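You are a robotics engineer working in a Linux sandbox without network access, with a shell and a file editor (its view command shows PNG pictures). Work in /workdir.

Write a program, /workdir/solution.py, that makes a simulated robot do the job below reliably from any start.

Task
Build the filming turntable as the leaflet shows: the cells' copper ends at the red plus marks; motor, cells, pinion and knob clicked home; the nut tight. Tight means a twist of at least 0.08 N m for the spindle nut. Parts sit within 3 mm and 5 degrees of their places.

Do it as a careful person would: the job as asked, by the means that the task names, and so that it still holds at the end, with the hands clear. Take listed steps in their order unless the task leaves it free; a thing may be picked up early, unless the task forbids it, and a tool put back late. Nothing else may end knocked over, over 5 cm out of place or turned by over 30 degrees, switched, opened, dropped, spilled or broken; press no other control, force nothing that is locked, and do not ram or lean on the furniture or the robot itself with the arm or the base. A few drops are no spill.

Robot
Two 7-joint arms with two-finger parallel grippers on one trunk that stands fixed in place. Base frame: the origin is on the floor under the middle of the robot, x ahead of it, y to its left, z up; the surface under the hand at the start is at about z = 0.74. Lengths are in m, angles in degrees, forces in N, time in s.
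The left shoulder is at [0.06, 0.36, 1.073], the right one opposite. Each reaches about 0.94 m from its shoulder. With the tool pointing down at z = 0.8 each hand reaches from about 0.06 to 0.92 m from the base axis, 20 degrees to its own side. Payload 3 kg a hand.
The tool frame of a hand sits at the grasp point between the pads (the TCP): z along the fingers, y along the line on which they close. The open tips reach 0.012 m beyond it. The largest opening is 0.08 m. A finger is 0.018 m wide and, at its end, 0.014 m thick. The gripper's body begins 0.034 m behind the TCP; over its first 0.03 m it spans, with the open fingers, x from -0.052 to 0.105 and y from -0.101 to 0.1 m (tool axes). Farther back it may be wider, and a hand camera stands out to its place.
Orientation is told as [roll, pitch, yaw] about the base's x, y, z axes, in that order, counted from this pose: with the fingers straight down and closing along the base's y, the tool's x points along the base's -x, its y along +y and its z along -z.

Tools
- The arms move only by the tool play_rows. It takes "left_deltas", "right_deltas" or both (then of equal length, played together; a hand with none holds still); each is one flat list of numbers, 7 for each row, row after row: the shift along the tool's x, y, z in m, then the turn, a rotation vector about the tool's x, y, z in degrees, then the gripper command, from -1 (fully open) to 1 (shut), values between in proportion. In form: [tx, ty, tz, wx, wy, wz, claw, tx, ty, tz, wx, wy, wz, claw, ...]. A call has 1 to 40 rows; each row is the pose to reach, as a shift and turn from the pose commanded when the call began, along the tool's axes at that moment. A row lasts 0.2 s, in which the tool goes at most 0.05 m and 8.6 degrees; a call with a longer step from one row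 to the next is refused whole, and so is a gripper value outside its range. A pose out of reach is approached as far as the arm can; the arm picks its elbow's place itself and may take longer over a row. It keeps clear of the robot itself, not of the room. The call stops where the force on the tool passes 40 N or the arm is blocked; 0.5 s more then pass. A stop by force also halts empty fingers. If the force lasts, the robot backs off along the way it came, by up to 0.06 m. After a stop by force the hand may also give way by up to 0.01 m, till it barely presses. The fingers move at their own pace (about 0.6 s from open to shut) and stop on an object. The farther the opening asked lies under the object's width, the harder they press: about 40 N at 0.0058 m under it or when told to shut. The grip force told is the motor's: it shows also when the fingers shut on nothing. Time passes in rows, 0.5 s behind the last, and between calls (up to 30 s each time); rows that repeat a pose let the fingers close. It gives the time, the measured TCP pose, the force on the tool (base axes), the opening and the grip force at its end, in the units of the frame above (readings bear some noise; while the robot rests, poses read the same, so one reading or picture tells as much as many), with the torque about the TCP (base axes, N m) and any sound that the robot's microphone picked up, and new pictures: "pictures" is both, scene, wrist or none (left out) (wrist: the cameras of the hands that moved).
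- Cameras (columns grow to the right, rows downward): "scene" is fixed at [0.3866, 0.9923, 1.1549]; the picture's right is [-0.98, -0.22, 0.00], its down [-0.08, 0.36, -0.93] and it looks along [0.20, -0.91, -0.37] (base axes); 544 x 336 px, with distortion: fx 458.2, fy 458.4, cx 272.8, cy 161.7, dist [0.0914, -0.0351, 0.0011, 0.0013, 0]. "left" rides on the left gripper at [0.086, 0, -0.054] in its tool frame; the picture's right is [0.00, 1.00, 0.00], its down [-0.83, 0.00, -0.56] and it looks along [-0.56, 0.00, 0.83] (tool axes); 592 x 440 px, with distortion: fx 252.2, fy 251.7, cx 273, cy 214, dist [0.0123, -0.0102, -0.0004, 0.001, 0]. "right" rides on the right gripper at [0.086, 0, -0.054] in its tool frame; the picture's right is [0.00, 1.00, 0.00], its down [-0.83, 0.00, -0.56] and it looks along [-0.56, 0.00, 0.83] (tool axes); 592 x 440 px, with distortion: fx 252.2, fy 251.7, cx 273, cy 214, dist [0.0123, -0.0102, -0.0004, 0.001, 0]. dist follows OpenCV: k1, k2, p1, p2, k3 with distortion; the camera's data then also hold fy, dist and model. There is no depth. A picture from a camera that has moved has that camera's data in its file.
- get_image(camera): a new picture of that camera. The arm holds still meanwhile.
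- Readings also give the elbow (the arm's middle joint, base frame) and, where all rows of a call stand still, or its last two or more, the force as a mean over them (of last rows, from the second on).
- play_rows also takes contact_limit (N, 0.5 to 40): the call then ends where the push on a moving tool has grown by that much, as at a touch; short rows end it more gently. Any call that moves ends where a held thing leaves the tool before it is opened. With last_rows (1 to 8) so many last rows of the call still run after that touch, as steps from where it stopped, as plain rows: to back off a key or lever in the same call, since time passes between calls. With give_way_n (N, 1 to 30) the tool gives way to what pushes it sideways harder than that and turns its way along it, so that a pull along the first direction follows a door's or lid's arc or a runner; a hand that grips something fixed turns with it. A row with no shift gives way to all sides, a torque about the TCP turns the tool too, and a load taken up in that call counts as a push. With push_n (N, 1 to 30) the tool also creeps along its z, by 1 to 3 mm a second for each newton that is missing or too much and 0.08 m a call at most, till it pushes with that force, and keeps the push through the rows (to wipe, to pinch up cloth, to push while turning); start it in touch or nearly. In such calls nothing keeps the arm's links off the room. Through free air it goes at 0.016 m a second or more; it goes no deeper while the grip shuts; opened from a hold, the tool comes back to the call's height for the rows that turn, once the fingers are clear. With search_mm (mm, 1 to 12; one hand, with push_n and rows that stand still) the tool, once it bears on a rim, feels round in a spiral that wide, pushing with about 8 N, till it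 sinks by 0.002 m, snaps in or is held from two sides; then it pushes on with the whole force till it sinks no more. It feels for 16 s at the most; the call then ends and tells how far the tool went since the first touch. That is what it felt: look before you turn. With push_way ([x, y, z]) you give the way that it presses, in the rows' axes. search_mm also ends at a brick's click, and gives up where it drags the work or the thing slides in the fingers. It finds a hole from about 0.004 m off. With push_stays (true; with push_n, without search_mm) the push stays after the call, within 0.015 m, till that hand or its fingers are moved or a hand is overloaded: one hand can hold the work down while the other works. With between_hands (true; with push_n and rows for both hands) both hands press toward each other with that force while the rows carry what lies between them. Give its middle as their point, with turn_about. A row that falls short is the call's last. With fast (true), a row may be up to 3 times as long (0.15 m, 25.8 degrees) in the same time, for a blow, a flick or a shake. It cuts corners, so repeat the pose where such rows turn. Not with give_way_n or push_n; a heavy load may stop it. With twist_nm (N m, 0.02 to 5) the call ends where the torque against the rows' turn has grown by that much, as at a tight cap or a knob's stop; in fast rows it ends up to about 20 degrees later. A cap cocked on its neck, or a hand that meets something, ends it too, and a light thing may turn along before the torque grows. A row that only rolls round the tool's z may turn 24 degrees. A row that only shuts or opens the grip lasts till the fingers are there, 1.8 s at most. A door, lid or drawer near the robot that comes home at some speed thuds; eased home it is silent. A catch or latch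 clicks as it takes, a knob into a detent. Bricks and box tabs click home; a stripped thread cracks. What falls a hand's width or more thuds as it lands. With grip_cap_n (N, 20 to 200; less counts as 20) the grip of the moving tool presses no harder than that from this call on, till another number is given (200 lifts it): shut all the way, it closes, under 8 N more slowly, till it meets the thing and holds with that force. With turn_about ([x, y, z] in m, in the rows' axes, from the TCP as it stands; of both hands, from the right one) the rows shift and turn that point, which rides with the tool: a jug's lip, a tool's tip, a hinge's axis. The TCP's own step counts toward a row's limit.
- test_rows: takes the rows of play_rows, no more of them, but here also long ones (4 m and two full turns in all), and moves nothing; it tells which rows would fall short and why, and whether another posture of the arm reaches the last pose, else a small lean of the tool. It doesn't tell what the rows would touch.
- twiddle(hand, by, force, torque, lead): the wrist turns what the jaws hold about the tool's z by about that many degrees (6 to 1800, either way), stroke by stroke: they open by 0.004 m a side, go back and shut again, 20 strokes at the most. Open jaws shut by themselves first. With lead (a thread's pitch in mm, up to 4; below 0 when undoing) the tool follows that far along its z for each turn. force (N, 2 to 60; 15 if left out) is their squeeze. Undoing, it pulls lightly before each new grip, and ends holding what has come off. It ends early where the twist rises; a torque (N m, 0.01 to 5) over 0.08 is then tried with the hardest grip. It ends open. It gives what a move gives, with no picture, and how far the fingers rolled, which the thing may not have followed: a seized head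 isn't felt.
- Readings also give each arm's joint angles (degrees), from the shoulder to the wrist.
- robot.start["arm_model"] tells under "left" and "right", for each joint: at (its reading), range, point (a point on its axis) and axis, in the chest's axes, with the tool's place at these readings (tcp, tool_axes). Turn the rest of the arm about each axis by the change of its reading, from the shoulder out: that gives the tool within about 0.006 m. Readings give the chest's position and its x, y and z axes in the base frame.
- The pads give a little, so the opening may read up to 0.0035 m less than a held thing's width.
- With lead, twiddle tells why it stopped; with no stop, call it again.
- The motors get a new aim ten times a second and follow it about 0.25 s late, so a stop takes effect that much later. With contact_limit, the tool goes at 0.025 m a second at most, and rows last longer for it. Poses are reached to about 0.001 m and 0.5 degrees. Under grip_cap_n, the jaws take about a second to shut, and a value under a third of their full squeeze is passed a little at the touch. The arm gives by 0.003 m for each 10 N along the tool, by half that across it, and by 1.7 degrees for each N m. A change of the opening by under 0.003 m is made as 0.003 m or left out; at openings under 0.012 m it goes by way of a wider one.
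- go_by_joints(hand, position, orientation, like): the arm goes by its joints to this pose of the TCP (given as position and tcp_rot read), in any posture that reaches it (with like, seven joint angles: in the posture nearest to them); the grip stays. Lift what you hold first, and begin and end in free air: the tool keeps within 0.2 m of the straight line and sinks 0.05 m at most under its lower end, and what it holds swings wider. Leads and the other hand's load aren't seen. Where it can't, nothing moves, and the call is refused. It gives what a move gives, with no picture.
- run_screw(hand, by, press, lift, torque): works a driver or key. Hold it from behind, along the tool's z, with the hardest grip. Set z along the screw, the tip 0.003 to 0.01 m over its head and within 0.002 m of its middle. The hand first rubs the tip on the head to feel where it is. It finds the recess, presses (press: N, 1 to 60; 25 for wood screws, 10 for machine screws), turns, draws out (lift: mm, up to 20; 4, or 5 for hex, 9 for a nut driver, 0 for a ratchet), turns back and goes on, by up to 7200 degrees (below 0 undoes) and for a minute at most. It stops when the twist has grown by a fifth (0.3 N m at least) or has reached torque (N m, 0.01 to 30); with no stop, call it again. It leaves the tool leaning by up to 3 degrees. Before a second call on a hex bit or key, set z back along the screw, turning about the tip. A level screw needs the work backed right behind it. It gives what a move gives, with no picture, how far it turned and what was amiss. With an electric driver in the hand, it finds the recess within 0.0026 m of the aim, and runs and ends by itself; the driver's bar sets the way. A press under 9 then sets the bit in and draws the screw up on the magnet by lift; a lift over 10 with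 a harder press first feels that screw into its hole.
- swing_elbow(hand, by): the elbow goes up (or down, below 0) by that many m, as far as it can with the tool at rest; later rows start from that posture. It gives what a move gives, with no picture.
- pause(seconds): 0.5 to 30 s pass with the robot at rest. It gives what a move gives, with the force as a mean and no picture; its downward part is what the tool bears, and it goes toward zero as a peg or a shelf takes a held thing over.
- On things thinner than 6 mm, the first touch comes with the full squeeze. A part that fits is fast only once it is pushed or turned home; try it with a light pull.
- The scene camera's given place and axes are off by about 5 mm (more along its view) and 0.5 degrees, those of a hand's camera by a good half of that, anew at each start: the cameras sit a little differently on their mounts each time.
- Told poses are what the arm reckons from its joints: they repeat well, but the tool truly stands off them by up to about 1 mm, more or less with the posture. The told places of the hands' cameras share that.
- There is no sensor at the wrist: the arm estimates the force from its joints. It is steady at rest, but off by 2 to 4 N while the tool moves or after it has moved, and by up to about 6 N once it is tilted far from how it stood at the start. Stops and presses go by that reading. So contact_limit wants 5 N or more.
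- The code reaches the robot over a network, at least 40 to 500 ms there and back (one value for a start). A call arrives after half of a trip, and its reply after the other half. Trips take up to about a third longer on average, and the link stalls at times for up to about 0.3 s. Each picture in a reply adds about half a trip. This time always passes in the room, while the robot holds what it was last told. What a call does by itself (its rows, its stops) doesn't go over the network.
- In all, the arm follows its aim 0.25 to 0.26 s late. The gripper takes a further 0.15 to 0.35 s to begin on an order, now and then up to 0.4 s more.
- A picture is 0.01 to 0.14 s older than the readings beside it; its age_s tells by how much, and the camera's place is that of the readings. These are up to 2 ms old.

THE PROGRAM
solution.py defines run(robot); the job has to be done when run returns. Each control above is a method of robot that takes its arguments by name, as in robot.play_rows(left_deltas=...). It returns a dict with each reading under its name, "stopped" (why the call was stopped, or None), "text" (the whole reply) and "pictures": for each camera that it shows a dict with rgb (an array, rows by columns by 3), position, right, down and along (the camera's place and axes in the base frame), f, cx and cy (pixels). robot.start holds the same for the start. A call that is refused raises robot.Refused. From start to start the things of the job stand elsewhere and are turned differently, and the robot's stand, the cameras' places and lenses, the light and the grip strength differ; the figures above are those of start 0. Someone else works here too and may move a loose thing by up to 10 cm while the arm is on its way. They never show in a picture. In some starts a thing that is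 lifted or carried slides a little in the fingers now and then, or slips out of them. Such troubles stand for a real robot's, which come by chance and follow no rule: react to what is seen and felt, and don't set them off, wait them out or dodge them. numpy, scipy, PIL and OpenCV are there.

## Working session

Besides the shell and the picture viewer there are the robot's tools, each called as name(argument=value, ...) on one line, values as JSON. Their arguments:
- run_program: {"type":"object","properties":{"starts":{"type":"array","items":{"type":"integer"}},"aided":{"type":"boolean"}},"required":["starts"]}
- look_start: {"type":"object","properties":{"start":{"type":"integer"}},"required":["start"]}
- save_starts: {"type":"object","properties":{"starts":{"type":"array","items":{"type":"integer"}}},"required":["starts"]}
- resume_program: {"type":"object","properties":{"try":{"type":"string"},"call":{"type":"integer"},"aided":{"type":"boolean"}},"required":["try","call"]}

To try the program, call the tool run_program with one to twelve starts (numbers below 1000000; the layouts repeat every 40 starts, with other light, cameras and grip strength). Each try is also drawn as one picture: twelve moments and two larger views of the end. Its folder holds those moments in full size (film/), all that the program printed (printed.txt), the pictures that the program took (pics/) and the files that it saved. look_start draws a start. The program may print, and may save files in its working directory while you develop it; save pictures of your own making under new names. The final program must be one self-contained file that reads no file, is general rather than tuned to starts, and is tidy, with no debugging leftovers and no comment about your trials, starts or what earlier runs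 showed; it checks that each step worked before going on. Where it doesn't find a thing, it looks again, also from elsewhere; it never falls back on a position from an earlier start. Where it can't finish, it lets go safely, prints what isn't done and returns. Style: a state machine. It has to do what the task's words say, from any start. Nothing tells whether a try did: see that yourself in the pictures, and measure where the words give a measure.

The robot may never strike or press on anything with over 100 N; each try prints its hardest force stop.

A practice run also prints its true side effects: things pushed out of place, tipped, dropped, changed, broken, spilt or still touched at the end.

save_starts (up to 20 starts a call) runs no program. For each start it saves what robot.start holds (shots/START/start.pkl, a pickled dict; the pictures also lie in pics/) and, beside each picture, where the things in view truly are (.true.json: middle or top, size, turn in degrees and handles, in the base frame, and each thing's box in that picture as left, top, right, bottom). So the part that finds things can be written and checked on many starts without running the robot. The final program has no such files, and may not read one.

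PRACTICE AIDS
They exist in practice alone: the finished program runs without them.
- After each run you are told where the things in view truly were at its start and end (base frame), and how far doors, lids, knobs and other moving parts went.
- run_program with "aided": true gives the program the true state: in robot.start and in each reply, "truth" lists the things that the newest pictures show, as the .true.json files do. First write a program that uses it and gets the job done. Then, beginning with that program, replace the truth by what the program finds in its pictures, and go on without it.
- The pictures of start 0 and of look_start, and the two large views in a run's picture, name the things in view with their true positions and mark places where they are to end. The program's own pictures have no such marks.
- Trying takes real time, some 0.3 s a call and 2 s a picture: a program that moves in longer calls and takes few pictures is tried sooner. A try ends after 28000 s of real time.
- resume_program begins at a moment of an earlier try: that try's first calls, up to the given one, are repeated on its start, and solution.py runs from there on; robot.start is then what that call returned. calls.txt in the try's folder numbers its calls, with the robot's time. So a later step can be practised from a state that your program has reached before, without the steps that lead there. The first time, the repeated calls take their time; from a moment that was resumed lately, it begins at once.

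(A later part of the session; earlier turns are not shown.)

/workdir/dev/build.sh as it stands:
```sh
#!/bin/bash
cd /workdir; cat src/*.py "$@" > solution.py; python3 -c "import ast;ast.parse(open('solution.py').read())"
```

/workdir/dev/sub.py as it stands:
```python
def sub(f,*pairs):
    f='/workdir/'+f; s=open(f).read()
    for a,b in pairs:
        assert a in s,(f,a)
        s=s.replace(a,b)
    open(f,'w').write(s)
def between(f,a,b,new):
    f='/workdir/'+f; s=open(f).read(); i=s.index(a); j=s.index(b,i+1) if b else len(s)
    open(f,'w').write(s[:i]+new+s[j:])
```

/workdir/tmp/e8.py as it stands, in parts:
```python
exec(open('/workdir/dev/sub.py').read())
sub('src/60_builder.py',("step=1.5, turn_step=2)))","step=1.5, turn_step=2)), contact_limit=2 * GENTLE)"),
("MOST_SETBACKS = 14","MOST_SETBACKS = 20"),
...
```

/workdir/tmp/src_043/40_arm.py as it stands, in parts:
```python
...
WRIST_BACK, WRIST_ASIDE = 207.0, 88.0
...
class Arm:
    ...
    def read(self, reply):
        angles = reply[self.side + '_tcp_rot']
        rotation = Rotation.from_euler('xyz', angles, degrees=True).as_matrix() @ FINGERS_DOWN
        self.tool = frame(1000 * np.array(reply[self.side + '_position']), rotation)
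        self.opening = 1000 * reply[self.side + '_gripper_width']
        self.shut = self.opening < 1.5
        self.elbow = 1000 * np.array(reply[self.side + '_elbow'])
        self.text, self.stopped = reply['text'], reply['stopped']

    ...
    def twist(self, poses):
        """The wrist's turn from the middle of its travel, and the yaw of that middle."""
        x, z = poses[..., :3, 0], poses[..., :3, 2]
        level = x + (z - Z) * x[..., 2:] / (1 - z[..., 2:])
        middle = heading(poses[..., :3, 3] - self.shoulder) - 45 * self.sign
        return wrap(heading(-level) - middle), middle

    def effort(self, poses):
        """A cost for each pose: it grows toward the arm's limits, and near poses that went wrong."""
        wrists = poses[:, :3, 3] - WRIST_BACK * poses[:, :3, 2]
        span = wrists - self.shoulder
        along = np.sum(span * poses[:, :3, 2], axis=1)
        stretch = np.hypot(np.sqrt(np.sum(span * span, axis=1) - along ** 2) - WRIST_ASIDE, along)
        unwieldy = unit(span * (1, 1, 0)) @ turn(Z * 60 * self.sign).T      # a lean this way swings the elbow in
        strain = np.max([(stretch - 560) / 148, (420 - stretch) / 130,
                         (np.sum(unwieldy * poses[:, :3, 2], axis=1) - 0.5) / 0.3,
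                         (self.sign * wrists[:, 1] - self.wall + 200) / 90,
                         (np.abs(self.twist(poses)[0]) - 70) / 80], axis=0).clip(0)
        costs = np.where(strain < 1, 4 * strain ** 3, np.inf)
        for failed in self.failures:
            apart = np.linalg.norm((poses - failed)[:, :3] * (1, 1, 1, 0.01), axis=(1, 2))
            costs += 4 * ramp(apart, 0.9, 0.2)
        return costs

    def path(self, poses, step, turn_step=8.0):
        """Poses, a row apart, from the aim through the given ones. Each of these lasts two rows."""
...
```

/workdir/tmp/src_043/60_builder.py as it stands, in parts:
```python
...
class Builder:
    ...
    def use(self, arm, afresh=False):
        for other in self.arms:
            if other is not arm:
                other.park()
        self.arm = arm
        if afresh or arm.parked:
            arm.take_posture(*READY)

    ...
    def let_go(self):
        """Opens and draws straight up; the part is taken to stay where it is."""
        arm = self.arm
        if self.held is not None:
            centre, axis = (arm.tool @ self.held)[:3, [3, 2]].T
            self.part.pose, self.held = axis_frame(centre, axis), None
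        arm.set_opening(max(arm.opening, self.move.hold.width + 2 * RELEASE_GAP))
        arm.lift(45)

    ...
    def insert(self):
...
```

```bash
cd /workdir && python3 - <<'E'
import sys; sys.path.insert(0,'dev')
from sub import *
between('src/40_arm.py','    def effort(','        costs = np.where(strain','''    def effort(self, poses):
        """A cost for each pose: it grows toward the arm's limits, and near poses that went wrong."""
        pointing = poses[:, :3, 2]
        wrists = poses[:, :3, 3] - WRIST_BACK * pointing
        span = wrists - self.shoulder
        along, far = np.sum(span * pointing, axis=1), np.linalg.norm(span[:, :2], axis=1)
        stretch = np.hypot(np.sqrt(np.sum(span * span, axis=1) - along ** 2) - WRIST_ASIDE, along)

        # Roughly the angle from the forearm to the hand. Where it passes 0, the wrist flips or the elbow swings.
        outward = np.degrees(np.arctan2(np.sum((span * pointing)[:, :2], axis=1), -pointing[:, 2] * far))
        bend = 0.08 * far + 0.15 * span[:, 2] - 0.86 * outward - 5
        strain = np.max([(stretch - 560) / 148, (420 - stretch) / 130, (15 - bend) / 30,
                         (self.sign * wrists[:, 1] - self.wall + 200) / 90,
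                         (np.abs(self.twist(poses)[0]) - 70) / 80], axis=0).clip(0)
''')
sub('src/40_arm.py',("""        self.text, self.stopped =""","""        self.flipped = abs(reply[self.side + '_joint angles'][4]) > 110
        self.text, self.stopped ="""))
sub('src/60_builder.py',("if afresh or arm.parked:","if afresh or arm.parked or arm.flipped:"),
("""        if self.held is not None:
            self.move = plan_set_down""","""        if self.held is not None:
            self.use(arm)
            self.move = plan_set_down"""))
E
export OMP_NUM_THREADS=1; python3 dev/plans.py $(seq 0 19) > tmp/pa.txt 2>&1 & python3 dev/plans.py $(seq 20 39) > tmp/pb.txt 2>&1; wait; cat tmp/pa.txt tmp/pb.txt > tmp/plans_after.txt; diff <(sed 's/ [0-9]*s$//' tmp/plans_before.txt | head -40) <(sed 's/ [0-9]*s$//' tmp/plans_after.txt); timeout 250 python3 tmp/flip.py 2 "large gear" "small gear" knob plinth motor
```

```text
10c10
< 9 cel(l6/0):l4.8/15/15 cel(l8/0):l5.7/15/15 rol(l12/20):r2.3/0/0 rol(r14/30):r2.8/0/0 rol(l5/0):l3.1/0/0
---
> 9 cel(l6/0):l4.8/15/15 cel(l8/0):l5.7/15/15 rol(l12/20):r2.0/0/0 rol(r14/30):r2.8/0/0 rol(l5/0):l3.1/0/0
13c13
< 12 cel(l8/0):l4.8/15/15 rol(l6/0):r2.0/0/0 rol(r5/0):l2.5/0/0 rol(l5/0):r3.2/0/0 kno(l9/50):r0.3/0/0
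---
> 12 cel(l8/0):l4.8/15/15 rol(l6/0):r2.0/0/0 rol(r5/0):l2.5/0/0 rol(l5/0):r3.2/0/0 kno(l9/40):r0.3/0/0
25c25
< 24 rol(l5/0):l2.6/0/0 rol(l11/20):r2.5/0/0 rol(l11/20):r3.4/0/0
---
> 24 cel(r5/0):l4.8/15/15 rol(l5/0):l2.6/0/0 rol(l11/20):r2.5/0/0 rol(l11/20):r3.4/0/0
29c29
< 28 cel(l7/0):l5.1/15/15 cel(l8/5):l4.6/15/15 rol(l7/0):l2.5/0/0
---
> 28 cel(l7/0):l5.1/15/15 cel(l8/5):l4.7/15/15 rol(l7/0):l2.5/0/0
32c32
< 31 rol:l6.6/5/5 rol:l6.6/10/10 kno(l9/50):l0.3/0/0 nut(r5/0):l1.4/0/0
---
> 31 rol:l6.6/5/5 rol:l6.6/10/10 kno(l9/50):l0.5/0/0 nut(r5/0):l1.4/0/0
35c35
< 34 rol:l6.6/10/10 rol(l4/0):l2.3/0/0 rol(l12/30):l4.3/0/0 kno(l8/50):l0.3/0/0 nut(r6/5):l1.4/0/0 pli(r5/15):l0.6/0/0
---
> 34 rol:l6.6/10/10 rol(l4/0):l2.3/0/0 rol(l12/30):l4.3/0/0 kno(l9/25):l0.3/0/0 nut(r6/5):l1.4/0/0 pli(r5/15):l0.6/0/0
38c38
< 37 rol(l12/20):r2.4/0/0 rol:l8.1/0/0 rol(r21/40):l7.5/5/5 pli:l8.3/25/25
---
> 37 rol(l12/20):r2.4/0/0 rol:l8.1/0/0 rol(r22/40):l7.9/10/10 pli:l8.3/25/25
large gear 180 -> 90 cost 24.6 lean 30/60 w 60 gap 4.0 seat False [ 2.    0.   11.46] [-115.   -273.96   30.2 ] 6s
large gear 90 -> 20 cost 12.7 lean 25/45 w 60 gap 4.0 seat False [3.63 0.   3.31] [ -55.   -273.96   16.9 ] 1s
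large gear 180 -> 90 cost 25.0 lean 30/60 w 60 gap 4.0 seat False [ 2.    0.   13.46] [-105.  -265.9   30.2] 5s
large gear 90 -> 30 cost 12.1 lean 35/25 w 60 gap 4.0 seat False [3.28 0.   2.71] [-105.   -125.9    21.15] 2s
small gear 180 -> 95 cost 27.9 lean 25/60 w 29 gap 4.0 seat False [ 1.27  0.   10.72] [-125.     74.07   14.25] 7s
small gear 90 -> 40 cost 13.5 lean 20/30 w 29 gap 4.0 seat False [2.82 0.   3.97] [-125.    -85.93   13.79] 2s
small gear 180 -> 95 cost 26.9 lean 25/60 w 29 gap 4.0 seat False [ 1.27  0.   10.72] [-135.    214.34   14.25] 7s
small gear 90 -> 40 cost 13.4 lean 30/20 w 29 gap 4.0 seat False [2.6 0.  3.5] [-115.    114.34   13.79] 2s
knob 180 -> 110 cost 33.9 lean 25/45 w 22 gap 4.0 seat False [-0.85  0.    8.19] [-105.   -116.17   12.55] 9s
knob 90 -> 30 cost 8.9 lean 10/50 w 22 gap 4.0 seat False [-1.97  0.    5.35] [-105.   -116.17   12.42] 1s
knob 180 -> 110 cost 34.0 lean 25/45 w 22 gap 4.0 seat False [-0.85  0.    8.19] [-135.    -64.3    12.55] 9s
knob 90 -> 40 cost 11.0 lean 0/50 w 22 gap 4.0 seat False [-2.  0.  5.] [-135.   -244.3    13.18] 1s
plinth 180 -> 95 cost 24.3 lean 25/60 w 56 gap 4.0 seat False [-3.8   0.    1.84] [-105.   -274.31   29.26] 6s
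plinth 90 -> 10 cost 8.7 lean 30/50 w 56 gap 4.0 seat False [-7.79  0.    9.5 ] [-105.   -274.31   19.63] 1s
plinth 180 -> 90 cost 22.1 lean 30/60 w 56 gap 4.0 seat False [-4.5   0.    2.21] [-105.   -125.43   28.  ] 6s
plinth 90 -> 30 cost 9.2 lean 25/35 w 56 gap 4.0 seat False [8.16 0.   8.8 ] [-105.   -125.43   26.98] 1s
motor 180 -> 90 cost 22.5 lean 35/55 w 27 gap 4.0 seat False [-0.  0. 10.] [-115.     88.29   13.7 ] 7s
motor 90 -> 40 cost 15.5 lean 18/35 w 27 gap 4.0 seat False [0. 0. 8.] [-115.     88.29   18.75] 1s
motor 180 -> 90 cost 22.5 lean 35/55 w 27 gap 4.0 seat False [-0.  0. 10.] [-115.    89.6   13.7] 7s
motor 90 -> 30 cost 11.7 lean 25/35 w 27 gap 4.0 seat False [-0.  0.  5.] [-115.    89.6   18.1] 1s
```

```bash
cd /workdir && dev/build.sh dev/log.py && awk 'length>120' src/*.py; cp -r src tmp/src_044
```

```text
(no output)
```

run_program(starts=[292,311,314,277,279,258,259,260,261,262,263,264], aided=true)

```text
start 292: the program ran to its end; ended at 1009 s after 508 calls; force stops 0; side effects: none; picture: runs/044_start292/film.png
truly, at the start (base frame, m): small gear middle [0.456, -0.153, 0.746], turned 171.0 degrees; large gear middle [0.655, -0.345, 0.755], turned 66.0 degrees; orange roller middle [0.751, 0.081, 0.756], turned -110.0 degrees; orange roller middle [0.747, -0.036, 0.756], turned -62.0 degrees; orange roller middle [0.718, 0.197, 0.756], turned 25.0 degrees; black platter middle [0.712, 0.429, 0.759], turned -83.0 degrees; display plinth middle [0.709, -0.095, 0.764], turned 84.0 degrees; gear motor middle [0.511, -0.085, 0.761], turned 115.0 degrees; green cell middle [0.514, 0.224, 0.755], turned 103.0 degrees; green cell middle [0.595, 0.21, 0.759], turned -90.0 degrees; brass pinion middle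 [0.62, -0.105, 0.759], turned -90.0 degrees; speed knob middle [0.475, -0.236, 0.751], turned 96.0 degrees; spindle nut middle [0.704, -0.272, 0.754], turned 12.0 degrees; turntable housing middle [0.607, 0.045, 0.78], turned -90.0 degrees; blue kit board middle [0.655, 0.045, 0.753], turned -90.0 degrees; turntable leaflet middle [0.928, 0.029, 0.873], turned -89.0 degrees
truly, at the end (base frame, m): black platter middle [0.623, 0.043, 0.794], turned -33.0 degrees; display plinth middle [0.623, 0.043, 0.806], turned -178.0 degrees; speed knob middle [0.515, 0.046, 0.778], turned 48.0 degrees
The turntable is built.
sim 1010 s, cpu 80 s, rss 345 MB, elbow out [192, 290]

start 311: the program ran to its end; ended at 1399 s after 628 calls; force stops 0; side effects: none; picture: runs/044_start311/film.png
truly, at the start (base frame, m): small gear middle [0.544, -0.085, 0.754], turned -31.0 degrees; large gear middle [0.68, -0.13, 0.762], turned -90.0 degrees; orange roller middle [0.8, 0.164, 0.756], turned 106.0 degrees; orange roller middle [0.849, 0.273, 0.756], turned 11.0 degrees; orange roller middle [0.734, 0.307, 0.756], turned 44.0 degrees; black platter middle [0.735, 0.474, 0.759], turned 40.0 degrees; display plinth middle [0.759, -0.051, 0.764], turned 72.0 degrees; gear motor middle [0.553, -0.159, 0.761], turned 37.0 degrees; green cell middle [0.557, 0.337, 0.755], turned -92.0 degrees; green cell middle [0.645, 0.26, 0.759], turned -90.0 degrees; brass pinion middle [0.67, -0.055, 0.759], turned -90.0 degrees; speed knob middle [0.52, -0.276, 0.751], turned 95.0 degrees; spindle nut middle [0.807, -0.204, 0.754], turned 157.0 degrees; turntable housing middle [0.657, 0.095, 0.78], turned -90.0 degrees; blue kit board middle [0.705, 0.095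, 0.753], turned -90.0 degrees
truly, at the end (base frame, m): small gear middle [0.693, 0.055, 0.778], turned -73.0 degrees; large gear middle [0.675, 0.095, 0.779], turned -111.0 degrees; orange roller middle [0.613, 0.062, 0.778], turned -151.0 degrees; orange roller middle [0.676, 0.164, 0.778], turned -92.0 degrees; orange roller middle [0.579, -0.04, 0.756], turned -40.0 degrees; black platter middle [0.735, 0.475, 0.759], turned 40.0 degrees; display plinth middle [0.759, -0.05, 0.764], turned 72.0 degrees; gear motor middle [0.673, 0.043, 0.767], turned 107.0 degrees; green cell middle [0.72, 0.112, 0.765], turned -92.0 degrees; green cell middle [0.63, 0.114, 0.765], turned -91.0 degrees; brass pinion middle [0.673, 0.043, 0.777], turned -31.0 degrees; speed knob middle [0.52, -0.276, 0.751], turned 95.0 degrees; spindle nut middle [0.807, -0.203, 0.754], turned 156.0 degrees
Setback: the left hand did not get there: stopped in row 8 (left hand): the held thing left the tool; the commanded pose is now the measured one
Setback: the roller did not go in
Setback: the roller did not go in
Setback: the roller did not go in
Setback: the roller did not go in
Setback: the roller did not go in
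Setback: the roller did not go in
Setback: the roller did not go in
Setback: the roller did not go in
Setback: one more shift
Setback: the roller did not go in
Setback: one more shift
Setback: the roller did not go in
Setback: one more shift
Setback: the roller did not go in
Setback: one more shift
Setback: the roller did not go in
Setback: one more shift
Setback: the roller did not go in
Setback: one more shift
Setback: the roller did not go in
Not done: roller, knob, platter, nut, plinth
sim 1399 s, cpu 87 s, rss 347 MB, elbow out [178, 337]

start 314: the program ran to its end; ended at 1344 s after 559 calls; force stops 0; side effects: none; picture: runs/044_start314/film.png
truly, at the start (base frame, m): small gear middle [0.544, -0.108, 0.754], turned -1.0 degrees; large gear middle [0.735, -0.294, 0.755], turned 153.0 degrees; orange roller middle [0.81, 0.186, 0.756], turned -127.0 degrees; orange roller middle [0.721, 0.214, 0.756], turned -179.0 degrees; orange roller middle [0.847, 0.077, 0.756], turned 75.0 degrees; black platter middle [0.725, 0.476, 0.759], turned 73.0 degrees; display plinth middle [0.811, -0.094, 0.764], turned -168.0 degrees; gear motor middle [0.57, -0.062, 0.761], turned 169.0 degrees; green cell middle [0.558, 0.312, 0.755], turned -117.0 degrees; green cell middle [0.645, 0.26, 0.759], turned -90.0 degrees; brass pinion middle [0.67, -0.055, 0.759], turned -90.0 degrees; speed knob middle [0.524, -0.222, 0.751], turned 88.0 degrees; spindle nut middle [0.822, -0.197, 0.754], turned 18.0 degrees; turntable housing middle [0.657, 0.095, 0.78], turned -90.0 degrees; blue kit board middle [0.705, 0.095, 0.753], turned -90.0 degrees
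truly, at the end (base frame, m): black platter middle [0.673, 0.096, 0.794], turned 175.0 degrees; display plinth middle [0.673, 0.095, 0.806], turned -157.0 degrees; speed knob middle [0.565, 0.095, 0.778], turned 93.0 degrees; spindle nut middle [0.673, 0.095, 0.809], turned 120.0 degrees
Setback: the left hand did not get there: stopped in row 6 (left hand): the held thing left the tool; the commanded pose is now the measured one
Setback: the left hand did not get there: stopped in row 6 (left hand): the held thing left the tool; the commanded pose is now the measured one
The turntable is built.
sim 1343 s, cpu 83 s, rss 355 MB, elbow out [163, 293]

start 277: the program ran to its end; ended at 971 s after 457 calls; force stops 0; side effects: none; picture: runs/044_start277/film.png
truly, at the start (base frame, m): small gear middle [0.56, -0.119, 0.746], turned -139.0 degrees; large gear middle [0.73, -0.18, 0.762], turned -90.0 degrees; orange roller middle [0.866, 0.196, 0.756], turned -167.0 degrees; orange roller middle [0.818, 0.185, 0.756], turned -43.0 degrees; orange roller middle [0.874, -0.055, 0.756], turned -27.0 degrees; black platter middle [0.815, 0.385, 0.763], turned -175.0 degrees; display plinth middle [0.87, 0.07, 0.764], turned 109.0 degrees; gear motor middle [0.474, -0.178, 0.753], turned 123.0 degrees; green cell middle [0.593, 0.191, 0.755], turned 27.0 degrees; green cell middle [0.632, 0.3, 0.755], turned -9.0 degrees; brass pinion middle [0.72, -0.105, 0.759], turned -90.0 degrees; speed knob middle [0.6, -0.236, 0.756], turned -27.0 degrees; spindle nut middle [0.754, -0.288, 0.754], turned -169.0 degrees; turntable housing middle [0.707, 0.045, 0.78], turned -90.0 degrees; blue kit board middle [0.755, 0.045, 0.753], turned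 -90.0 degrees
truly, at the end (base frame, m): black platter middle [0.725, 0.046, 0.794], turned -119.0 degrees; display plinth middle [0.725, 0.046, 0.806], turned 147.0 degrees; speed knob middle [0.617, 0.046, 0.778], turned -27.0 degrees
Setback: the roller is not between the fingers
The turntable is built.
sim 971 s, cpu 73 s, rss 358 MB, elbow out [220, 258]

start 279: the program ran to its end; ended at 1411 s after 720 calls; force stops 1, the hardest at 40 N; side effects: none; picture: runs/044_start279/film.png
truly, at the start (base frame, m): small gear middle [0.597, -0.284, 0.754], turned 41.0 degrees; large gear middle [0.73, -0.28, 0.762], turned -90.0 degrees; orange roller middle [0.797, -0.17, 0.756], turned 9.0 degrees; orange roller middle [0.842, 0.016, 0.756], turned -65.0 degrees; orange roller middle [0.853, -0.034, 0.756], turned 152.0 degrees; black platter middle [0.79, 0.247, 0.763], turned -90.0 degrees; display plinth middle [0.836, -0.239, 0.764], turned 16.0 degrees; gear motor middle [0.702, -0.347, 0.761], turned -43.0 degrees; green cell middle [0.645, 0.11, 0.759], turned -90.0 degrees; green cell middle [0.695, 0.11, 0.759], turned -90.0 degrees; brass pinion middle [0.72, -0.205, 0.759], turned -90.0 degrees; speed knob middle [0.611, -0.422, 0.756], turned -29.0 degrees; spindle nut middle [0.74, -0.461, 0.751], turned 153.0 degrees
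truly, at the end (base frame, m): black platter middle [0.725, -0.057, 0.794], turned -110.0 degrees; display plinth middle [0.725, -0.057, 0.806], turned 32.0 degrees; speed knob middle [0.617, -0.056, 0.778], turned -29.0 degrees
Setback: the nut is not where it was
Setback: the nut is not where it was
Setback: the nut is not where it was
Setback: the nut is not where it was
Setback: the nut is not where it was
Setback: the nut is not where it was
Setback: the nut is not where it was
Setback: the left arm did not get there: stopped (right hand): the force on the tool passed its limit at 40 N (the readings are from after the stop); the commanded pose is now the measured one
Setback: the nut is not where it was
Setback: the nut is not where it was
The turntable is built.
sim 1411 s, cpu 103 s, rss 355 MB, elbow out [238, 213]

start 258: the program ran to its end; ended at 1008 s after 467 calls; force stops 0; side effects: none; picture: runs/044_start258/film.png
truly, at the start (base frame, m): small gear middle [0.509, -0.036, 0.754], turned 8.0 degrees; large gear middle [0.63, -0.13, 0.762], turned -90.0 degrees; orange roller middle [0.749, 0.133, 0.756], turned -77.0 degrees; orange roller middle [0.77, 0.21, 0.756], turned 175.0 degrees; orange roller middle [0.758, 0.299, 0.756], turned 8.0 degrees; black platter middle [0.683, 0.469, 0.76], turned 77.0 degrees; display plinth middle [0.748, -0.083, 0.764], turned 58.0 degrees; gear motor middle [0.403, 0.005, 0.753], turned -103.0 degrees; green cell middle [0.532, 0.3, 0.755], turned 48.0 degrees; green cell middle [0.595, 0.26, 0.759], turned -90.0 degrees; brass pinion middle [0.62, -0.055, 0.759], turned -90.0 degrees; speed knob middle [0.492, -0.211, 0.756], turned 19.0 degrees; spindle nut middle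 [0.673, -0.286, 0.754], turned -92.0 degrees; turntable housing middle [0.607, 0.095, 0.78], turned -90.0 degrees; blue kit board middle [0.655, 0.095, 0.753], turned -90.0 degrees; turntable leaflet middle [0.934, 0.076, 0.873], turned -90.0 degrees
truly, at the end (base frame, m): black platter middle [0.624, 0.093, 0.794], turned 164.0 degrees; display plinth middle [0.623, 0.093, 0.806], turned 76.0 degrees; speed knob middle [0.516, 0.095, 0.778], turned 18.0 degrees
The turntable is built.
sim 1008 s, cpu 79 s, rss 349 MB, elbow out [166, 310]

start 259: the program ran to its end; ended at 1011 s after 515 calls; force stops 0; side effects: none; picture: runs/044_start259/film.png
truly, at the start (base frame, m): small gear middle [0.457, -0.204, 0.746], turned -134.0 degrees; large gear middle [0.741, -0.29, 0.755], turned 115.0 degrees; orange roller middle [0.775, -0.048, 0.756], turned 28.0 degrees; orange roller middle [0.739, 0.0, 0.756], turned 5.0 degrees; orange roller middle [0.751, 0.082, 0.756], turned 102.0 degrees; black platter middle [0.677, 0.413, 0.76], turned -27.0 degrees; display plinth middle [0.743, -0.145, 0.764], turned -157.0 degrees; gear motor middle [0.445, -0.107, 0.753], turned 61.0 degrees; green cell middle [0.457, 0.246, 0.747], turned 8.0 degrees; green cell middle [0.595, 0.21, 0.759], turned -90.0 degrees; brass pinion middle [0.62, -0.105, 0.759], turned -90.0 degrees; speed knob middle [0.459, -0.281, 0.748], turned -151.0 degrees; spindle nut middle [0.643, -0.296, 0.754], turned -145.0 degrees; turntable housing middle [0.607, 0.045, 0.78], turned -90.0 degrees; blue kit board middle [0.655, 0.045, 0.753], turned -90.0 degrees; turntable leaflet middle [0.929, 0.063, 0.873], turned -91.0 degrees
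truly, at the end (base frame, m): black platter middle [0.625, 0.043, 0.794], turned 4.0 degrees; display plinth middle [0.625, 0.044, 0.806], turned -167.0 degrees; speed knob middle [0.517, 0.044, 0.778], turned -152.0 degrees; spindle nut middle [0.625, 0.043, 0.809], turned -63.0 degrees
Setback: no good grip on the roller
The turntable is built.
sim 1011 s, cpu 82 s, rss 362 MB, elbow out [214, 264]

start 260: the program ran to its end; ended at 1071 s after 477 calls; force stops 0; side effects: none; picture: runs/044_start260/film.png
truly, at the start (base frame, m): small gear middle [0.549, -0.203, 0.754], turned 1.0 degrees; large gear middle [0.786, -0.259, 0.755], turned 25.0 degrees; orange roller middle [0.686, 0.209, 0.756], turned -113.0 degrees; orange roller middle [0.811, 0.013, 0.756], turned -179.0 degrees; orange roller middle [0.796, -0.179, 0.756], turned 75.0 degrees; black platter middle [0.702, 0.374, 0.759], turned -54.0 degrees; display plinth middle [0.824, -0.051, 0.764], turned 153.0 degrees; gear motor middle [0.544, -0.25, 0.761], turned -90.0 degrees; green cell middle [0.549, 0.191, 0.755], turned 135.0 degrees; green cell middle [0.645, 0.16, 0.759], turned -90.0 degrees; brass pinion middle [0.67, -0.155, 0.759], turned -90.0 degrees; speed knob middle [0.599, -0.388, 0.756], turned -103.0 degrees; spindle nut middle [0.71, -0.342, 0.754], turned 26.0 degrees; turntable housing middle [0.657, -0.005, 0.78], turned -90.0 degrees; blue kit board middle [0.705, -0.005, 0.753], turned -90.0 degrees
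truly, at the end (base frame, m): black platter middle [0.673, -0.007, 0.794], turned -147.0 degrees; display plinth middle [0.673, -0.007, 0.806], turned 112.0 degrees; speed knob middle [0.565, -0.005, 0.778], turned -104.0 degrees
The turntable is built.
sim 1071 s, cpu 77 s, rss 357 MB, elbow out [251, 228]

start 261: the program ran to its end; ended at 1003 s after 473 calls; force stops 0; side effects: none; picture: runs/044_start261/film.png
truly, at the start (base frame, m): small gear middle [0.582, -0.157, 0.754], turned -153.0 degrees; large gear middle [0.638, -0.285, 0.755], turned 71.0 degrees; orange roller middle [0.736, -0.024, 0.756], turned -87.0 degrees; orange roller middle [0.769, -0.028, 0.756], turned -6.0 degrees; orange roller middle [0.765, 0.032, 0.756], turned -173.0 degrees; black platter middle [0.656, 0.344, 0.763], turned 49.0 degrees; display plinth middle [0.768, -0.09, 0.764], turned 17.0 degrees; gear motor middle [0.459, 0.174, 0.753], turned 114.0 degrees; green cell middle [0.52, 0.122, 0.755], turned -64.0 degrees; green cell middle [0.595, 0.16, 0.759], turned -90.0 degrees; brass pinion middle [0.62, -0.155, 0.759], turned -90.0 degrees; speed knob middle [0.531, -0.313, 0.756], turned 175.0 degrees; spindle nut middle [0.693, -0.372, 0.754], turned -160.0 degrees; turntable housing middle [0.607, -0.005, 0.78], turned -90.0 degrees; blue kit board middle [0.655, -0.005, 0.753], turned -90.0 degrees
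truly, at the end (base frame, m): black platter middle [0.624, -0.006, 0.794], turned 27.0 degrees; display plinth middle [0.624, -0.006, 0.806], turned 45.0 degrees; speed knob middle [0.516, -0.005, 0.778], turned 175.0 degrees; spindle nut middle [0.624, -0.005, 0.809], turned -27.0 degrees
The turntable is built.
sim 1003 s, cpu 80 s, rss 346 MB, elbow out [239, 248]

start 262: the program ran to its end; ended at 1020 s after 496 calls; force stops 0; side effects: none; picture: runs/044_start262/film.png
truly, at the start (base frame, m): small gear middle [0.504, -0.152, 0.746], turned 89.0 degrees; large gear middle [0.804, -0.319, 0.755], turned -137.0 degrees; orange roller middle [0.817, 0.005, 0.756], turned -65.0 degrees; orange roller middle [0.842, 0.198, 0.756], turned 156.0 degrees; orange roller middle [0.704, 0.137, 0.756], turned -24.0 degrees; black platter middle [0.72, 0.385, 0.758], turned -94.0 degrees; display plinth middle [0.83, -0.196, 0.764], turned -5.0 degrees; gear motor middle [0.58, -0.17, 0.761], turned 126.0 degrees; green cell middle [0.561, 0.247, 0.755], turned 72.0 degrees; green cell middle [0.606, 0.122, 0.755], turned -134.0 degrees; brass pinion middle [0.67, -0.155, 0.759], turned -90.0 degrees; speed knob middle [0.553, -0.289, 0.756], turned 180.0 degrees; spindle nut middle [0.729, -0.285, 0.754], turned -170.0 degrees; turntable housing middle [0.657, -0.005, 0.78], turned -90.0 degrees; blue kit board middle [0.705, -0.005, 0.753], turned -90.0 degrees
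truly, at the end (base frame, m): black platter middle [0.675, -0.006, 0.794], turned -86.0 degrees; display plinth middle [0.675, -0.006, 0.806], turned 16.0 degrees; speed knob middle [0.567, -0.005, 0.778], turned 180.0 degrees; spindle nut middle [0.675, -0.005, 0.809], turned -172.0 degrees
The turntable is built.
sim 1020 s, cpu 83 s, rss 351 MB, elbow out [232, 227]

start 263: the program ran to its end; ended at 1009 s after 488 calls; force stops 0; side effects: none; picture: runs/044_start263/film.png
truly, at the start (base frame, m): small gear middle [0.506, -0.215, 0.746], turned 162.0 degrees; large gear middle [0.776, -0.301, 0.755], turned -132.0 degrees; orange roller middle [0.681, 0.12, 0.756], turned -173.0 degrees; orange roller middle [0.804, -0.037, 0.756], turned 94.0 degrees; orange roller middle [0.825, 0.073, 0.756], turned 38.0 degrees; black platter middle [0.719, 0.371, 0.759], turned 41.0 degrees; display plinth middle [0.737, -0.149, 0.764], turned -12.0 degrees; gear motor middle [0.521, 0.055, 0.753], turned -3.0 degrees; green cell middle [0.503, 0.135, 0.747], turned -88.0 degrees; green cell middle [0.645, 0.16, 0.759], turned -90.0 degrees; brass pinion middle [0.67, -0.155, 0.759], turned -90.0 degrees; speed knob middle [0.641, -0.331, 0.756], turned 5.0 degrees; spindle nut middle [0.848, -0.261, 0.754], turned 133.0 degrees; turntable housing middle [0.657, -0.005, 0.78], turned -90.0 degrees; blue kit board middle [0.705, -0.005, 0.753], turned -90.0 degrees; turntable leaflet middle [0.975, -0.005, 0.873], turned -90.0 degrees
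truly, at the end (base frame, m): black platter middle [0.674, -0.007, 0.794], turned 9.0 degrees; display plinth middle [0.674, -0.006, 0.806], turned -74.0 degrees; speed knob middle [0.566, -0.006, 0.778], turned 7.0 degrees; spindle nut middle [0.674, -0.007, 0.809], turned -155.0 degrees
The turntable is built.
sim 1009 s, cpu 77 s, rss 355 MB, elbow out [263, 230]

start 264: the program ran to its end; ended at 1022 s after 520 calls; force stops 0; side effects: none; picture: runs/044_start264/film.png
truly, at the start (base frame, m): small gear middle [0.629, -0.148, 0.754], turned 41.0 degrees; large gear middle [0.744, -0.304, 0.755], turned -155.0 degrees; orange roller middle [0.703, 0.118, 0.756], turned 145.0 degrees; orange roller middle [0.832, 0.018, 0.756], turned -97.0 degrees; orange roller middle [0.85, 0.163, 0.756], turned 73.0 degrees; black platter middle [0.768, 0.35, 0.762], turned 99.0 degrees; display plinth middle [0.782, -0.2, 0.764], turned -118.0 degrees; gear motor middle [0.547, -0.255, 0.761], turned 75.0 degrees; green cell middle [0.479, 0.075, 0.747], turned -47.0 degrees; green cell middle [0.645, 0.16, 0.759], turned -90.0 degrees; brass pinion middle [0.67, -0.155, 0.759], turned -90.0 degrees; speed knob middle [0.564, -0.331, 0.756], turned -131.0 degrees; spindle nut middle [0.695, -0.4, 0.754], turned 105.0 degrees; turntable housing middle [0.657, -0.005, 0.78], turned -90.0 degrees; blue kit board middle [0.705, -0.005, 0.753], turned -90.0 degrees
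truly, at the end (base frame, m): black platter middle [0.673, -0.005, 0.794], turned 153.0 degrees; display plinth middle [0.673, -0.004, 0.806], turned -49.0 degrees; speed knob middle [0.565, -0.005, 0.778], turned -132.0 degrees; spindle nut middle [0.673, -0.006, 0.809], turned -153.0 degrees
Setback: the roller is not where it was
The turntable is built.
sim 1022 s, cpu 80 s, rss 354 MB, elbow out [233, 233]
```

```bash
cd /workdir; awk '/LOCATE roller/{f=1} f' runs/044_start311/trace.txt | head -100 | cut -c1-250
```

```text
 444 c230 LOCATE roller [850.2 273.3 756. ] tilt 90 yaw 9  err [1.2 0.3 0. ] true tilt 0 yaw 11.0
 444 c230 PLAN roller left cost 6.4 lean 10/10 seat w 16 in hand [0.  0.  6.5]
       {'contact_limit': 6}  F [-0.4  0.7  1. ] w 23.2 
 461 c237 PICK roller held [-0.2  0.   6. ] pitch -0.2 w 14.8 true [ 0.8 -0.2  6.1]
 474 c244 ALIGN roller held [-0.2  0.   6. ] pitch -0.2 w 14.8 true [-0.5 -0.8  5.9] H [677.   93.6 748.2] yaw -1.4 q 0.36 true [676.   93.7] -1.0 REL [ 0.5 -0.7  0.3] tilt 3
       {'contact_limit': 6}  rise 12.8 F [-0.1 -0.5  1.7] w 14.8 touch
       {'push_n': 8}  rise 12.7 F [-1.4  1.1  7.2] w 14.8 
       {'push_n': 8, 'search_mm': 3}  rise -0.4 F [-0.4  1.2  7.6] w 14.8 it sank and bears again, or is held from two sides the left tool went since the first touch: [-0.0025, 0.0001, -0.0131]
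 483 c247 INSERT roller 
 483 c247 PRESS roller 
 491 c253 CHECK roller  H [676.8  93.8 748.1] yaw -1.2 q 0.38 true [675.   93.7] -1.0 | off [-0.2 -0.6  0.2] ang 1.3 q 0.36 true off [-2.2 -0.7 -0.2] tilt 0
 503 c258 LOCATE roller [801.2 164.  755.8] tilt 90 yaw 106  err [ 1.2  0.  -0.2] true tilt 0 yaw 106.0
 503 c258 PLAN roller left cost 6.4 lean 5/5 seat w 16 in hand [0.  0.  6.5]
       {'contact_limit': 6}  F [-0.7 -0.1  0.6] w 23.5 
 520 c265 PICK roller held [-0.3  0.   6.6] pitch -0.1 w 14.8 true [-0.1 -2.1  6.5]
       {}  rise 19.1 F [-1.4 -0.7  0.6] w 0.0 the held thing left the tool
 530 c270 ALIGN roller MISHAP at [614.4  59.4 804.3] elbow [ 248.1  183.1 1273. ]
Setback: the left hand did not get there: stopped in row 8 (left hand): the held thing left the tool; the commanded pose is now the measured one
 532 c271 RECOVER roller 
 560 c291 SURVEY roller H [675.8  93.7 747.5] yaw -0.9 board [705.4  94.9] pla[736 473] pli[759 -51] rol[735 307] nut[ 807 -205] kno[ 520 -278]
        errors pla 3 pli 1 rol 1 nut 1 kno 9
 575 c298 LOCATE roller [735.5 307.2 755.5] tilt 90 yaw 43  err [ 1.5  0.2 -0.5] true tilt 0 yaw 44.0
 575 c298 PLAN roller left cost 3.8 lean 0/0 seat w 16 in hand [0.  0.  6.5]
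       {'contact_limit': 6}  F [-1.  -1.6  1.6] w 23.5 
       {'contact_limit': 6}  F [-0.2 -1.2  0.9] w 23.5 
 590 c307 PICK roller held [0.1 0.  6.9] pitch -0.0 w 14.8 true [-1.4 -1.7  5.9]
 604 c314 ALIGN roller held [0.1 0.  8.2] pitch -0.0 w 14.6 true [0.9 0.  8.9] H [676.3  93.5 747.9] yaw -1.2 q 0.35 true [675.   93.7] -1.0 REL [ 0.2  0.6 -0.8] tilt 1
       {'contact_limit': 6}  rise 16.2 F [-0.7  0.8  2.3] w 14.6 touch
       {'push_n': 8}  rise 15.7 F [-0.1  0.   7.1] w 14.6 
       {'push_n': 8, 'search_mm': 3}  rise 12.9 F [ 0.1 -2.5  8.5] w 14.6  the left tool went since the first touch: [0.0084, -0.0013, -0.0025]
Setback: the roller did not go in
 626 c318 INSERT roller 
 635 c324 ALIGN roller held [0.1 0.  8.2] pitch -0.0 w 14.6 true [ 0.5 -0.3  7.9] H [675.7  93.9 747.9] yaw -1.7 q 0.35 true [675.   94.7] -1.0 REL [-0.2  0.5  0.1] tilt 1
       {'contact_limit': 6}  rise 16.0 F [-0.4 -0.2  1.2] w 14.6 touch
       {'push_n': 8}  rise 15.4 F [-0.4 -1.1  7.3] w 14.6 
       {'push_n': 8, 'search_mm': 3}  rise 15.8 F [ 0.  -1.9  8.6] w 14.6  the left tool went since the first touch: [-0.0011, 0.0008, 0.0003]
Setback: the roller did not go in
 658 c328 INSERT roller 
 659 c329 RECOVER roller 
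       {'contact_limit': 6}  rise 0.2 F [-0.8 -0.4  1.3] w 14.6 touch
 670 c334 SET_DOWN roller 
 676 c338 LOCATE roller [581.1 -41.  755.5] tilt 90 yaw -1  err [ 1.1 -1.  -0.5] true tilt 0 yaw 180.0
 676 c338 PLAN roller left cost 2.7 lean 0/0 seat w 16 in hand [0.  0.  6.5]
       {'contact_limit': 6}  F [-0.8  0.2  2.4] w 23.8 
       {'contact_limit': 6}  F [-1.2  0.7  1.7] w 23.8 
 690 c345 PICK roller held [0.7 0.  6.8] pitch 0.1 w 14.8 true [ 0.4 -0.1  5.6]
 700 c351 ALIGN roller held [0.7 0.  6.8] pitch 0.1 w 14.8 true [1.5 0.2 6.9] H [675.6  94.  748.1] yaw -1.6 q 0.35 true [675.   94.7] -1.0 REL [-0.6 -0.1 -0.1] tilt 2
       {'contact_limit': 6}  rise 15.3 F [-0.7 -0.6  3.2] w 14.8 touch
       {'push_n': 8}  rise 15.1 F [-1.5 -0.3  6.8] w 14.8 
       {'push_n': 8, 'search_mm': 3}  rise 14.9 F [-0.3 -1.   8.9] w 14.8  the left tool went since the first touch: [0.001, -0.0005, -0.0004]
Setback: the roller did not go in
 722 c355 INSERT roller 
 731 c361 ALIGN roller held [0.7 0.  6.8] pitch 0.1 w 14.8 true [ 1.4 -0.3  6.1] H [675.6  94.2 748. ] yaw -1.7 q 0.35 true [675.   94.7] -1.0 REL [-0.5  0.1  0.7] tilt 2
       {'contact_limit': 6}  rise 15.3 F [-1.1 -1.1  3.4] w 14.8 touch
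       {'push_n': 8}  rise 15.1 F [-0.6 -0.8  7. ] w 14.8 
       {'push_n': 8, 'search_mm': 3}  rise 14.6 F [-0.2 -1.1  8.8] w 14.8  the left tool went since the first touch: [0.0024, -0.0015, -0.0007]
Setback: the roller did not go in
 754 c365 INSERT roller 
 755 c366 RECOVER roller 
       {'contact_limit': 6}  rise -0.4 F [0.  0.4 1.3] w 14.8 touch
 766 c371 SET_DOWN roller 
 773 c376 LOCATE roller [580.8 -41.3 755.4] tilt 90 yaw -0  err [ 1.8 -1.3 -0.6] true tilt 0 yaw -180.0
 773 c376 PLAN roller left cost 2.7 lean 0/0 seat w 16 in hand [0.  0.  6.5]
       {'contact_limit': 6}  F [-2.5  0.6  1.3] w 24.1 
 787 c383 PICK roller held [-0.2  0.   6.3] pitch 0.1 w 14.8 true [1.2 0.5 6.3]
 797 c389 ALIGN roller held [-0.2  0.   6.3] pitch 0.1 w 14.8 true [0.8 0.3 6.2] H [675.6  94.3 747.7] yaw -1.7 q 0.35 true [675.   94.7] -1.0 REL [-0.7 -0.5 -0.1] tilt 1
       {'contact_limit': 6}  rise 15.8 F [-0.6 -0.4  1.8] w 14.8 touch
       {'push_n': 8}  rise 15.5 F [-1.1 -0.6  7.3] w 14.8 
       {'push_n': 8, 'search_mm': 3}  rise 15.0 F [-0.5 -1.1  8.8] w 14.8  the left tool went since the first touch: [-0.0001, -0.0021, -0.0005]
Setback: the roller did not go in
 820 c393 INSERT roller 
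 829 c399 ALIGN roller held [-0.2  0.   6.3] pitch 0.1 w 14.8 true [ 0.9 -0.3  6.8] H [675.6  94.1 747.9] yaw -1.6 q 0.36 true [675.   94.7] -1.0 REL [-1.   0.3 -0.6] tilt 1
       {'contact_limit': 6}  rise 15.7 F [-0.3 -0.2  2.6] w 14.8 touch
       {'push_n': 8}  rise 15.4 F [-0.  -2.1  7.2] w 14.8 
       {'push_n': 8, 'search_mm': 3}  rise 14.7 F [-0.2 -1.4  8.7] w 14.8  the left tool went since the first touch: [-0.0001, -0.0006, -0.0007]
Setback: the roller did not go in
 851 c403 INSERT roller 
 853 c404 RECOVER roller 
       {'contact_limit': 6}  rise -0.3 F [-1.5  0.8  1.1] w 14.8 touch
 864 c409 SET_DOWN roller 
 879 c417 LOCATE roller [579.8 -40.8 755.5] tilt 90 yaw 180  err [-0.2  0.2 -0.5] true tilt 0 yaw 180.0
 879 c417 PLAN roller right cost 2.6 lean 0/0 seat w 16 in hand [0.  0.  6.5]
       {'contact_limit': 6}  F [ 1.5 -0.2  0. ] w 23.8 
 894 c424 PICK roller held [0.3 0.  6.2] pitch -0.1 w 14.8 true [-0.1  0.1  6.3]
 903 c430 ALIGN roller held [0.3 0.  6.2] pitch -0.1 w 14.8 true [0.2 0.2 7. ] H [674.7  94.3 748.1] yaw -1.3 q 0.30 true [675.   94.7] -1.0 REL [-0.4 -0.4 -0.8] tilt 0
       {'contact_limit': 6}  rise 16.8 F [ 0.  -2.  -0.3] w 14.8 touch
       {'push_n': 8}  rise 16.3 F [-1.1 -2.3  7.4] w 14.8 
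       {'push_n': 8, 'search_mm': 3}  rise 14.8 F [ 0.7 -2.   7. ] w 14.8  the right tool went since the first touch: [0.0027, -0.0052, -0.0015]
Setback: the roller did not go in
 925 c434 INSERT roller 
 933 c440 ALIGN roller held [0.3 0.  6.2] pitch -0.1 w 14.8 true [0.2 0.7 7.2] H [674.7  94.6 748. ] yaw -1.3 q 0.31 true [675.   94.7] -1.0 REL [-0.3 -1.1 -1.2] tilt 2
       {'contact_limit': 6}  rise 16.9 F [1.2 0.9 0. ] w 14.8 touch
       {'push_n': 8}  rise 16.2 F [ 0.2 -0.1  7.3] w 14.8 
       {'push_n': 8, 'search_mm': 3}  rise 14.0 F [ 0.9 -1.3  6.8] w 14.8  the right tool went since the first touch: [0.0069, -0.0057, -0.0021]
Setback: the roller did not go in
 955 c444 INSERT roller 
 957 c445 RECOVER roller 
       {'contact_limit': 6}  rise 0.4 F [ 0.1  0.6 -0.2] w 14.8 touch
Setback: one more shift
 968 c450 SET_DOWN roller 
```

```bash
cd /workdir && awk '/CHECK platter/{f=1} f' runs/044_start279/trace.txt | head -70 | cut -c1-220
```

```text
 692 c382 CHECK platter  H [725.1 -54.5 748. ] yaw -0.3 q 0.02 true [725. -56.] 0.0 | off [-0.   0.5 -0.1] ang 0.4 q 0.62 true off [-0.  -1.4 -0.7] tilt 0
Setback: the nut is not where it was
 702 c388 LOCATE nut [ 312.6 -294.7  746.6] tilt 0 yaw 0  err [-427.4  166.3   -4.4] true tilt 44 yaw 152.0
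 731 c408 SURVEY nut H [725.1 -55.9 748.5] yaw -0.4 board [754.6 -54.2] pli[ 855 -191] nut[ 311 -132]
        errors pli 1 nut 540
Setback: the nut is not where it was
 748 c417 LOCATE nut [ 311.3 -132.1  744.6] tilt 0 yaw 0  err [-428.7  328.9   -6.4] true tilt 44 yaw 152.0
 777 c437 SURVEY nut H [725.2 -55.1 747.4] yaw -0.4 board [754.6 -54.2] pli[ 855 -191] nut[ 315 -472]
        errors pli 1 nut 426
Setback: the nut is not where it was
 801 c447 LOCATE nut [ 314.6 -472.   747.9] tilt 0 yaw 0  err [-425.4  -11.    -3.1] true tilt 44 yaw 152.0
 831 c467 SURVEY nut H [725.3 -55.4 747.5] yaw -0.0 board [754.6 -54.2] pli[ 855 -191] nut[ 311 -489]
        errors pli 2 nut 430
Setback: the nut is not where it was
 858 c479 LOCATE nut [ 310.7 -489.3  756.1] tilt 0 yaw 0  err [-429.3  -28.3    5.1] true tilt 44 yaw 152.0
       {}  F [-0.1  0.   0.6] w 80.0  left hand out of reach, approached as far as the arm can: row 4 (row 4: the arm would meet the other arm; short by 0.013 m and 0.0 degrees)
 888 c499 SURVEY nut H [725.3 -55.7 748. ] yaw 0.2 board [754.6 -54.2] pli[ 855 -191] nut[311  21]
        errors pli 1 nut 645
Setback: the nut is not where it was
 897 c504 LOCATE nut [311.3  20.7 742.6] tilt 0 yaw 0  err [-428.7  481.7   -8.4] true tilt 44 yaw 152.0
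 926 c524 SURVEY nut H [725.1 -55.7 748.2] yaw -1.0 board [754.6 -54.2] pli[ 855 -191] nut[311  41]
        errors pli 1 nut 660
Setback: the nut is not where it was
 942 c532 LOCATE nut [311.3  41.3 744.6] tilt 0 yaw 0  err [-428.7  502.3   -6.4] true tilt 44 yaw 152.0
 972 c552 SURVEY nut H [725.2 -55.1 747.5] yaw 0.6 board [754.6 -54.2] pli[ 855 -191] nut[ 319 -455]
        errors pli 1 nut 421
Setback: the nut is not where it was
 989 c559 LOCATE nut [ 319.3 -454.7  762.6] tilt 0 yaw 0  err [-420.7    6.3   11.6] true tilt 44 yaw 152.0
       {}  F [ 3.8  1.3 -1.9] w 80.0 the force on the tool passed its limit at 40 N (the readings are from after the stop)
 994 c561 SURVEY nut MISHAP at [ 349.9 -253.3  958.2] elbow [ 183.   196.  1326.9]
Setback: the left arm did not get there: stopped (right hand): the force on the tool passed its limit at 40 N (the readings are from after the stop); the commanded pose is now the measured one
 994 c561 RECOVER nut 
1019 c580 SURVEY nut H [725.3 -55.5 747.8] yaw 0.2 board [754.6 -54.2] pli[ 855 -191] nut[311   3]
        errors pli 1 nut 632
Setback: the nut is not where it was
1028 c585 LOCATE nut [311.3   3.3 743.9] tilt 0 yaw 0  err [-428.7  464.3   -7.1] true tilt 44 yaw 152.0
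1058 c605 SURVEY nut H [725.  -55.3 747.7] yaw -0.8 board [754.6 -54.2] pli[ 855 -191] nut[ 313 -119]
        errors pli 1 nut 547
1072 c612 SCOUR nut nut[ 313.4 -119.3  748.1] true [ 740. -461.  751.] tilt 44
Setback: the nut is not where it was
1093 c621 LOCATE nut [ 313.4 -119.3  748.1] tilt 0 yaw 0  err [-426.6  341.7   -2.9] true tilt 44 yaw 152.0
1122 c641 SURVEY nut H [725.3 -55.5 747.7] yaw 0.4 board [754.6 -54.2] pli[ 855 -191] nut[ 746 -457]
        errors pli 2 nut 9
1133 c646 LOCATE nut [ 740.7 -461.5  751.2] tilt 43 yaw -90  err [ 0.7 -0.5  0.2] true tilt 44 yaw 152.0
1133 c646 PLAN nut right cost 8.2 lean 13/30 STAGE w 26 in hand [-0.5  0.  11.7]
       {'contact_limit': 6}  F [-1.4  0.7 -1. ] w 33.9 
       {'contact_limit': 6}  F [-1.6  0.4 -1.5] w 33.9 
1146 c654 PICK nut held [-0.   0.  11.6] pitch 1.5 w 25.0 true [-1.6  1.  11.1]
       {'contact_limit': 6}  rise 0.4 F [-1.   1.9  0.3] w 25.0 touch
1156 c659 SET_DOWN nut 
1162 c663 LOCATE nut [ 681.  -420.4  754.3] tilt 0 yaw 0  err [ 1.  -0.4  0.3] true tilt 0 yaw 155.0
1162 c663 PLAN nut right cost 2.1 lean 0/0 seat w 26 in hand [0.  0.  7.5]
       {'contact_limit': 6}  F [ 0.2  0.4 -0.2] w 33.9 
1172 c669 PICK nut held [0.1 0.  7.1] pitch 0.1 w 25.0 true [0.9 1.8 8. ]
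1185 c676 ALIGN nut held [0.1 0.  7.9] pitch 0.1 w 24.8 true [0.9 0.2 7.3] H [726.5 -56.2 748.3] yaw -0.0 q 0.49 true [725. -56.] 0.0 REL [-1.9  0.9  0.9] tilt 0
       {'contact_limit': 6}  rise 9.3 F [-1.   1.6  1. ] w 24.8 touch
       {'push_n': 8}  rise 7.0 F [-2.5  1.4  6.2] w 24.8 
1189 c678 INSERT nut 
       {'by': 900.0}  rise 4.2 F [ 0.1 -0.3 -1. ] w 39.9  fingers rolled: 900.0
       {'contact_limit': 6}  rise 4.2 F [ 0.1 -0.3 -0.9] w 39.9 
       {'by': 900.0}  rise 1.3 F [-1.   0.7 -0.2] w 39.4  fingers rolled: 900.0
       {'contact_limit': 6}  rise 1.3 F [-0.8  0.8 -0.1] w 39.4 
       {'by': 900.0}  rise -0.1 F [0.9 1.  0.9] w 38.1 the twist at the wrist rose to the torque asked for fingers rolled: 316.0
       {'contact_limit': 6}  rise -0.1 F [1.  1.  0.9] w 38.1 
1346 c684 SCREW nut 
       {'push_n': 8}  rise -0.1 F [-0.2  0.6  7.2] w 24.7 
       {'push_n': 8, 'twist_nm': 0.16}  rise -0.1 F [1.  1.  1.6] w 24.6 the torque grew by the amount asked
1352 c687 TIGHTEN nut 
1359 c693 CHECK nut  H [725.8 -57.2 748.4] yaw 1.7 q 0.61 true [725. -57.] 0.0 | off [ 1.1  0.3 -1.3] ang 1.0 q 0.67 true off [-0.9  0.2 -0.2] tilt 0
1367 c698 LOCATE plinth [ 856.4 -191.7  764.2] tilt 0 yaw 0  err [0.4 0.3 0.2] true tilt 0 yaw 18.0
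```

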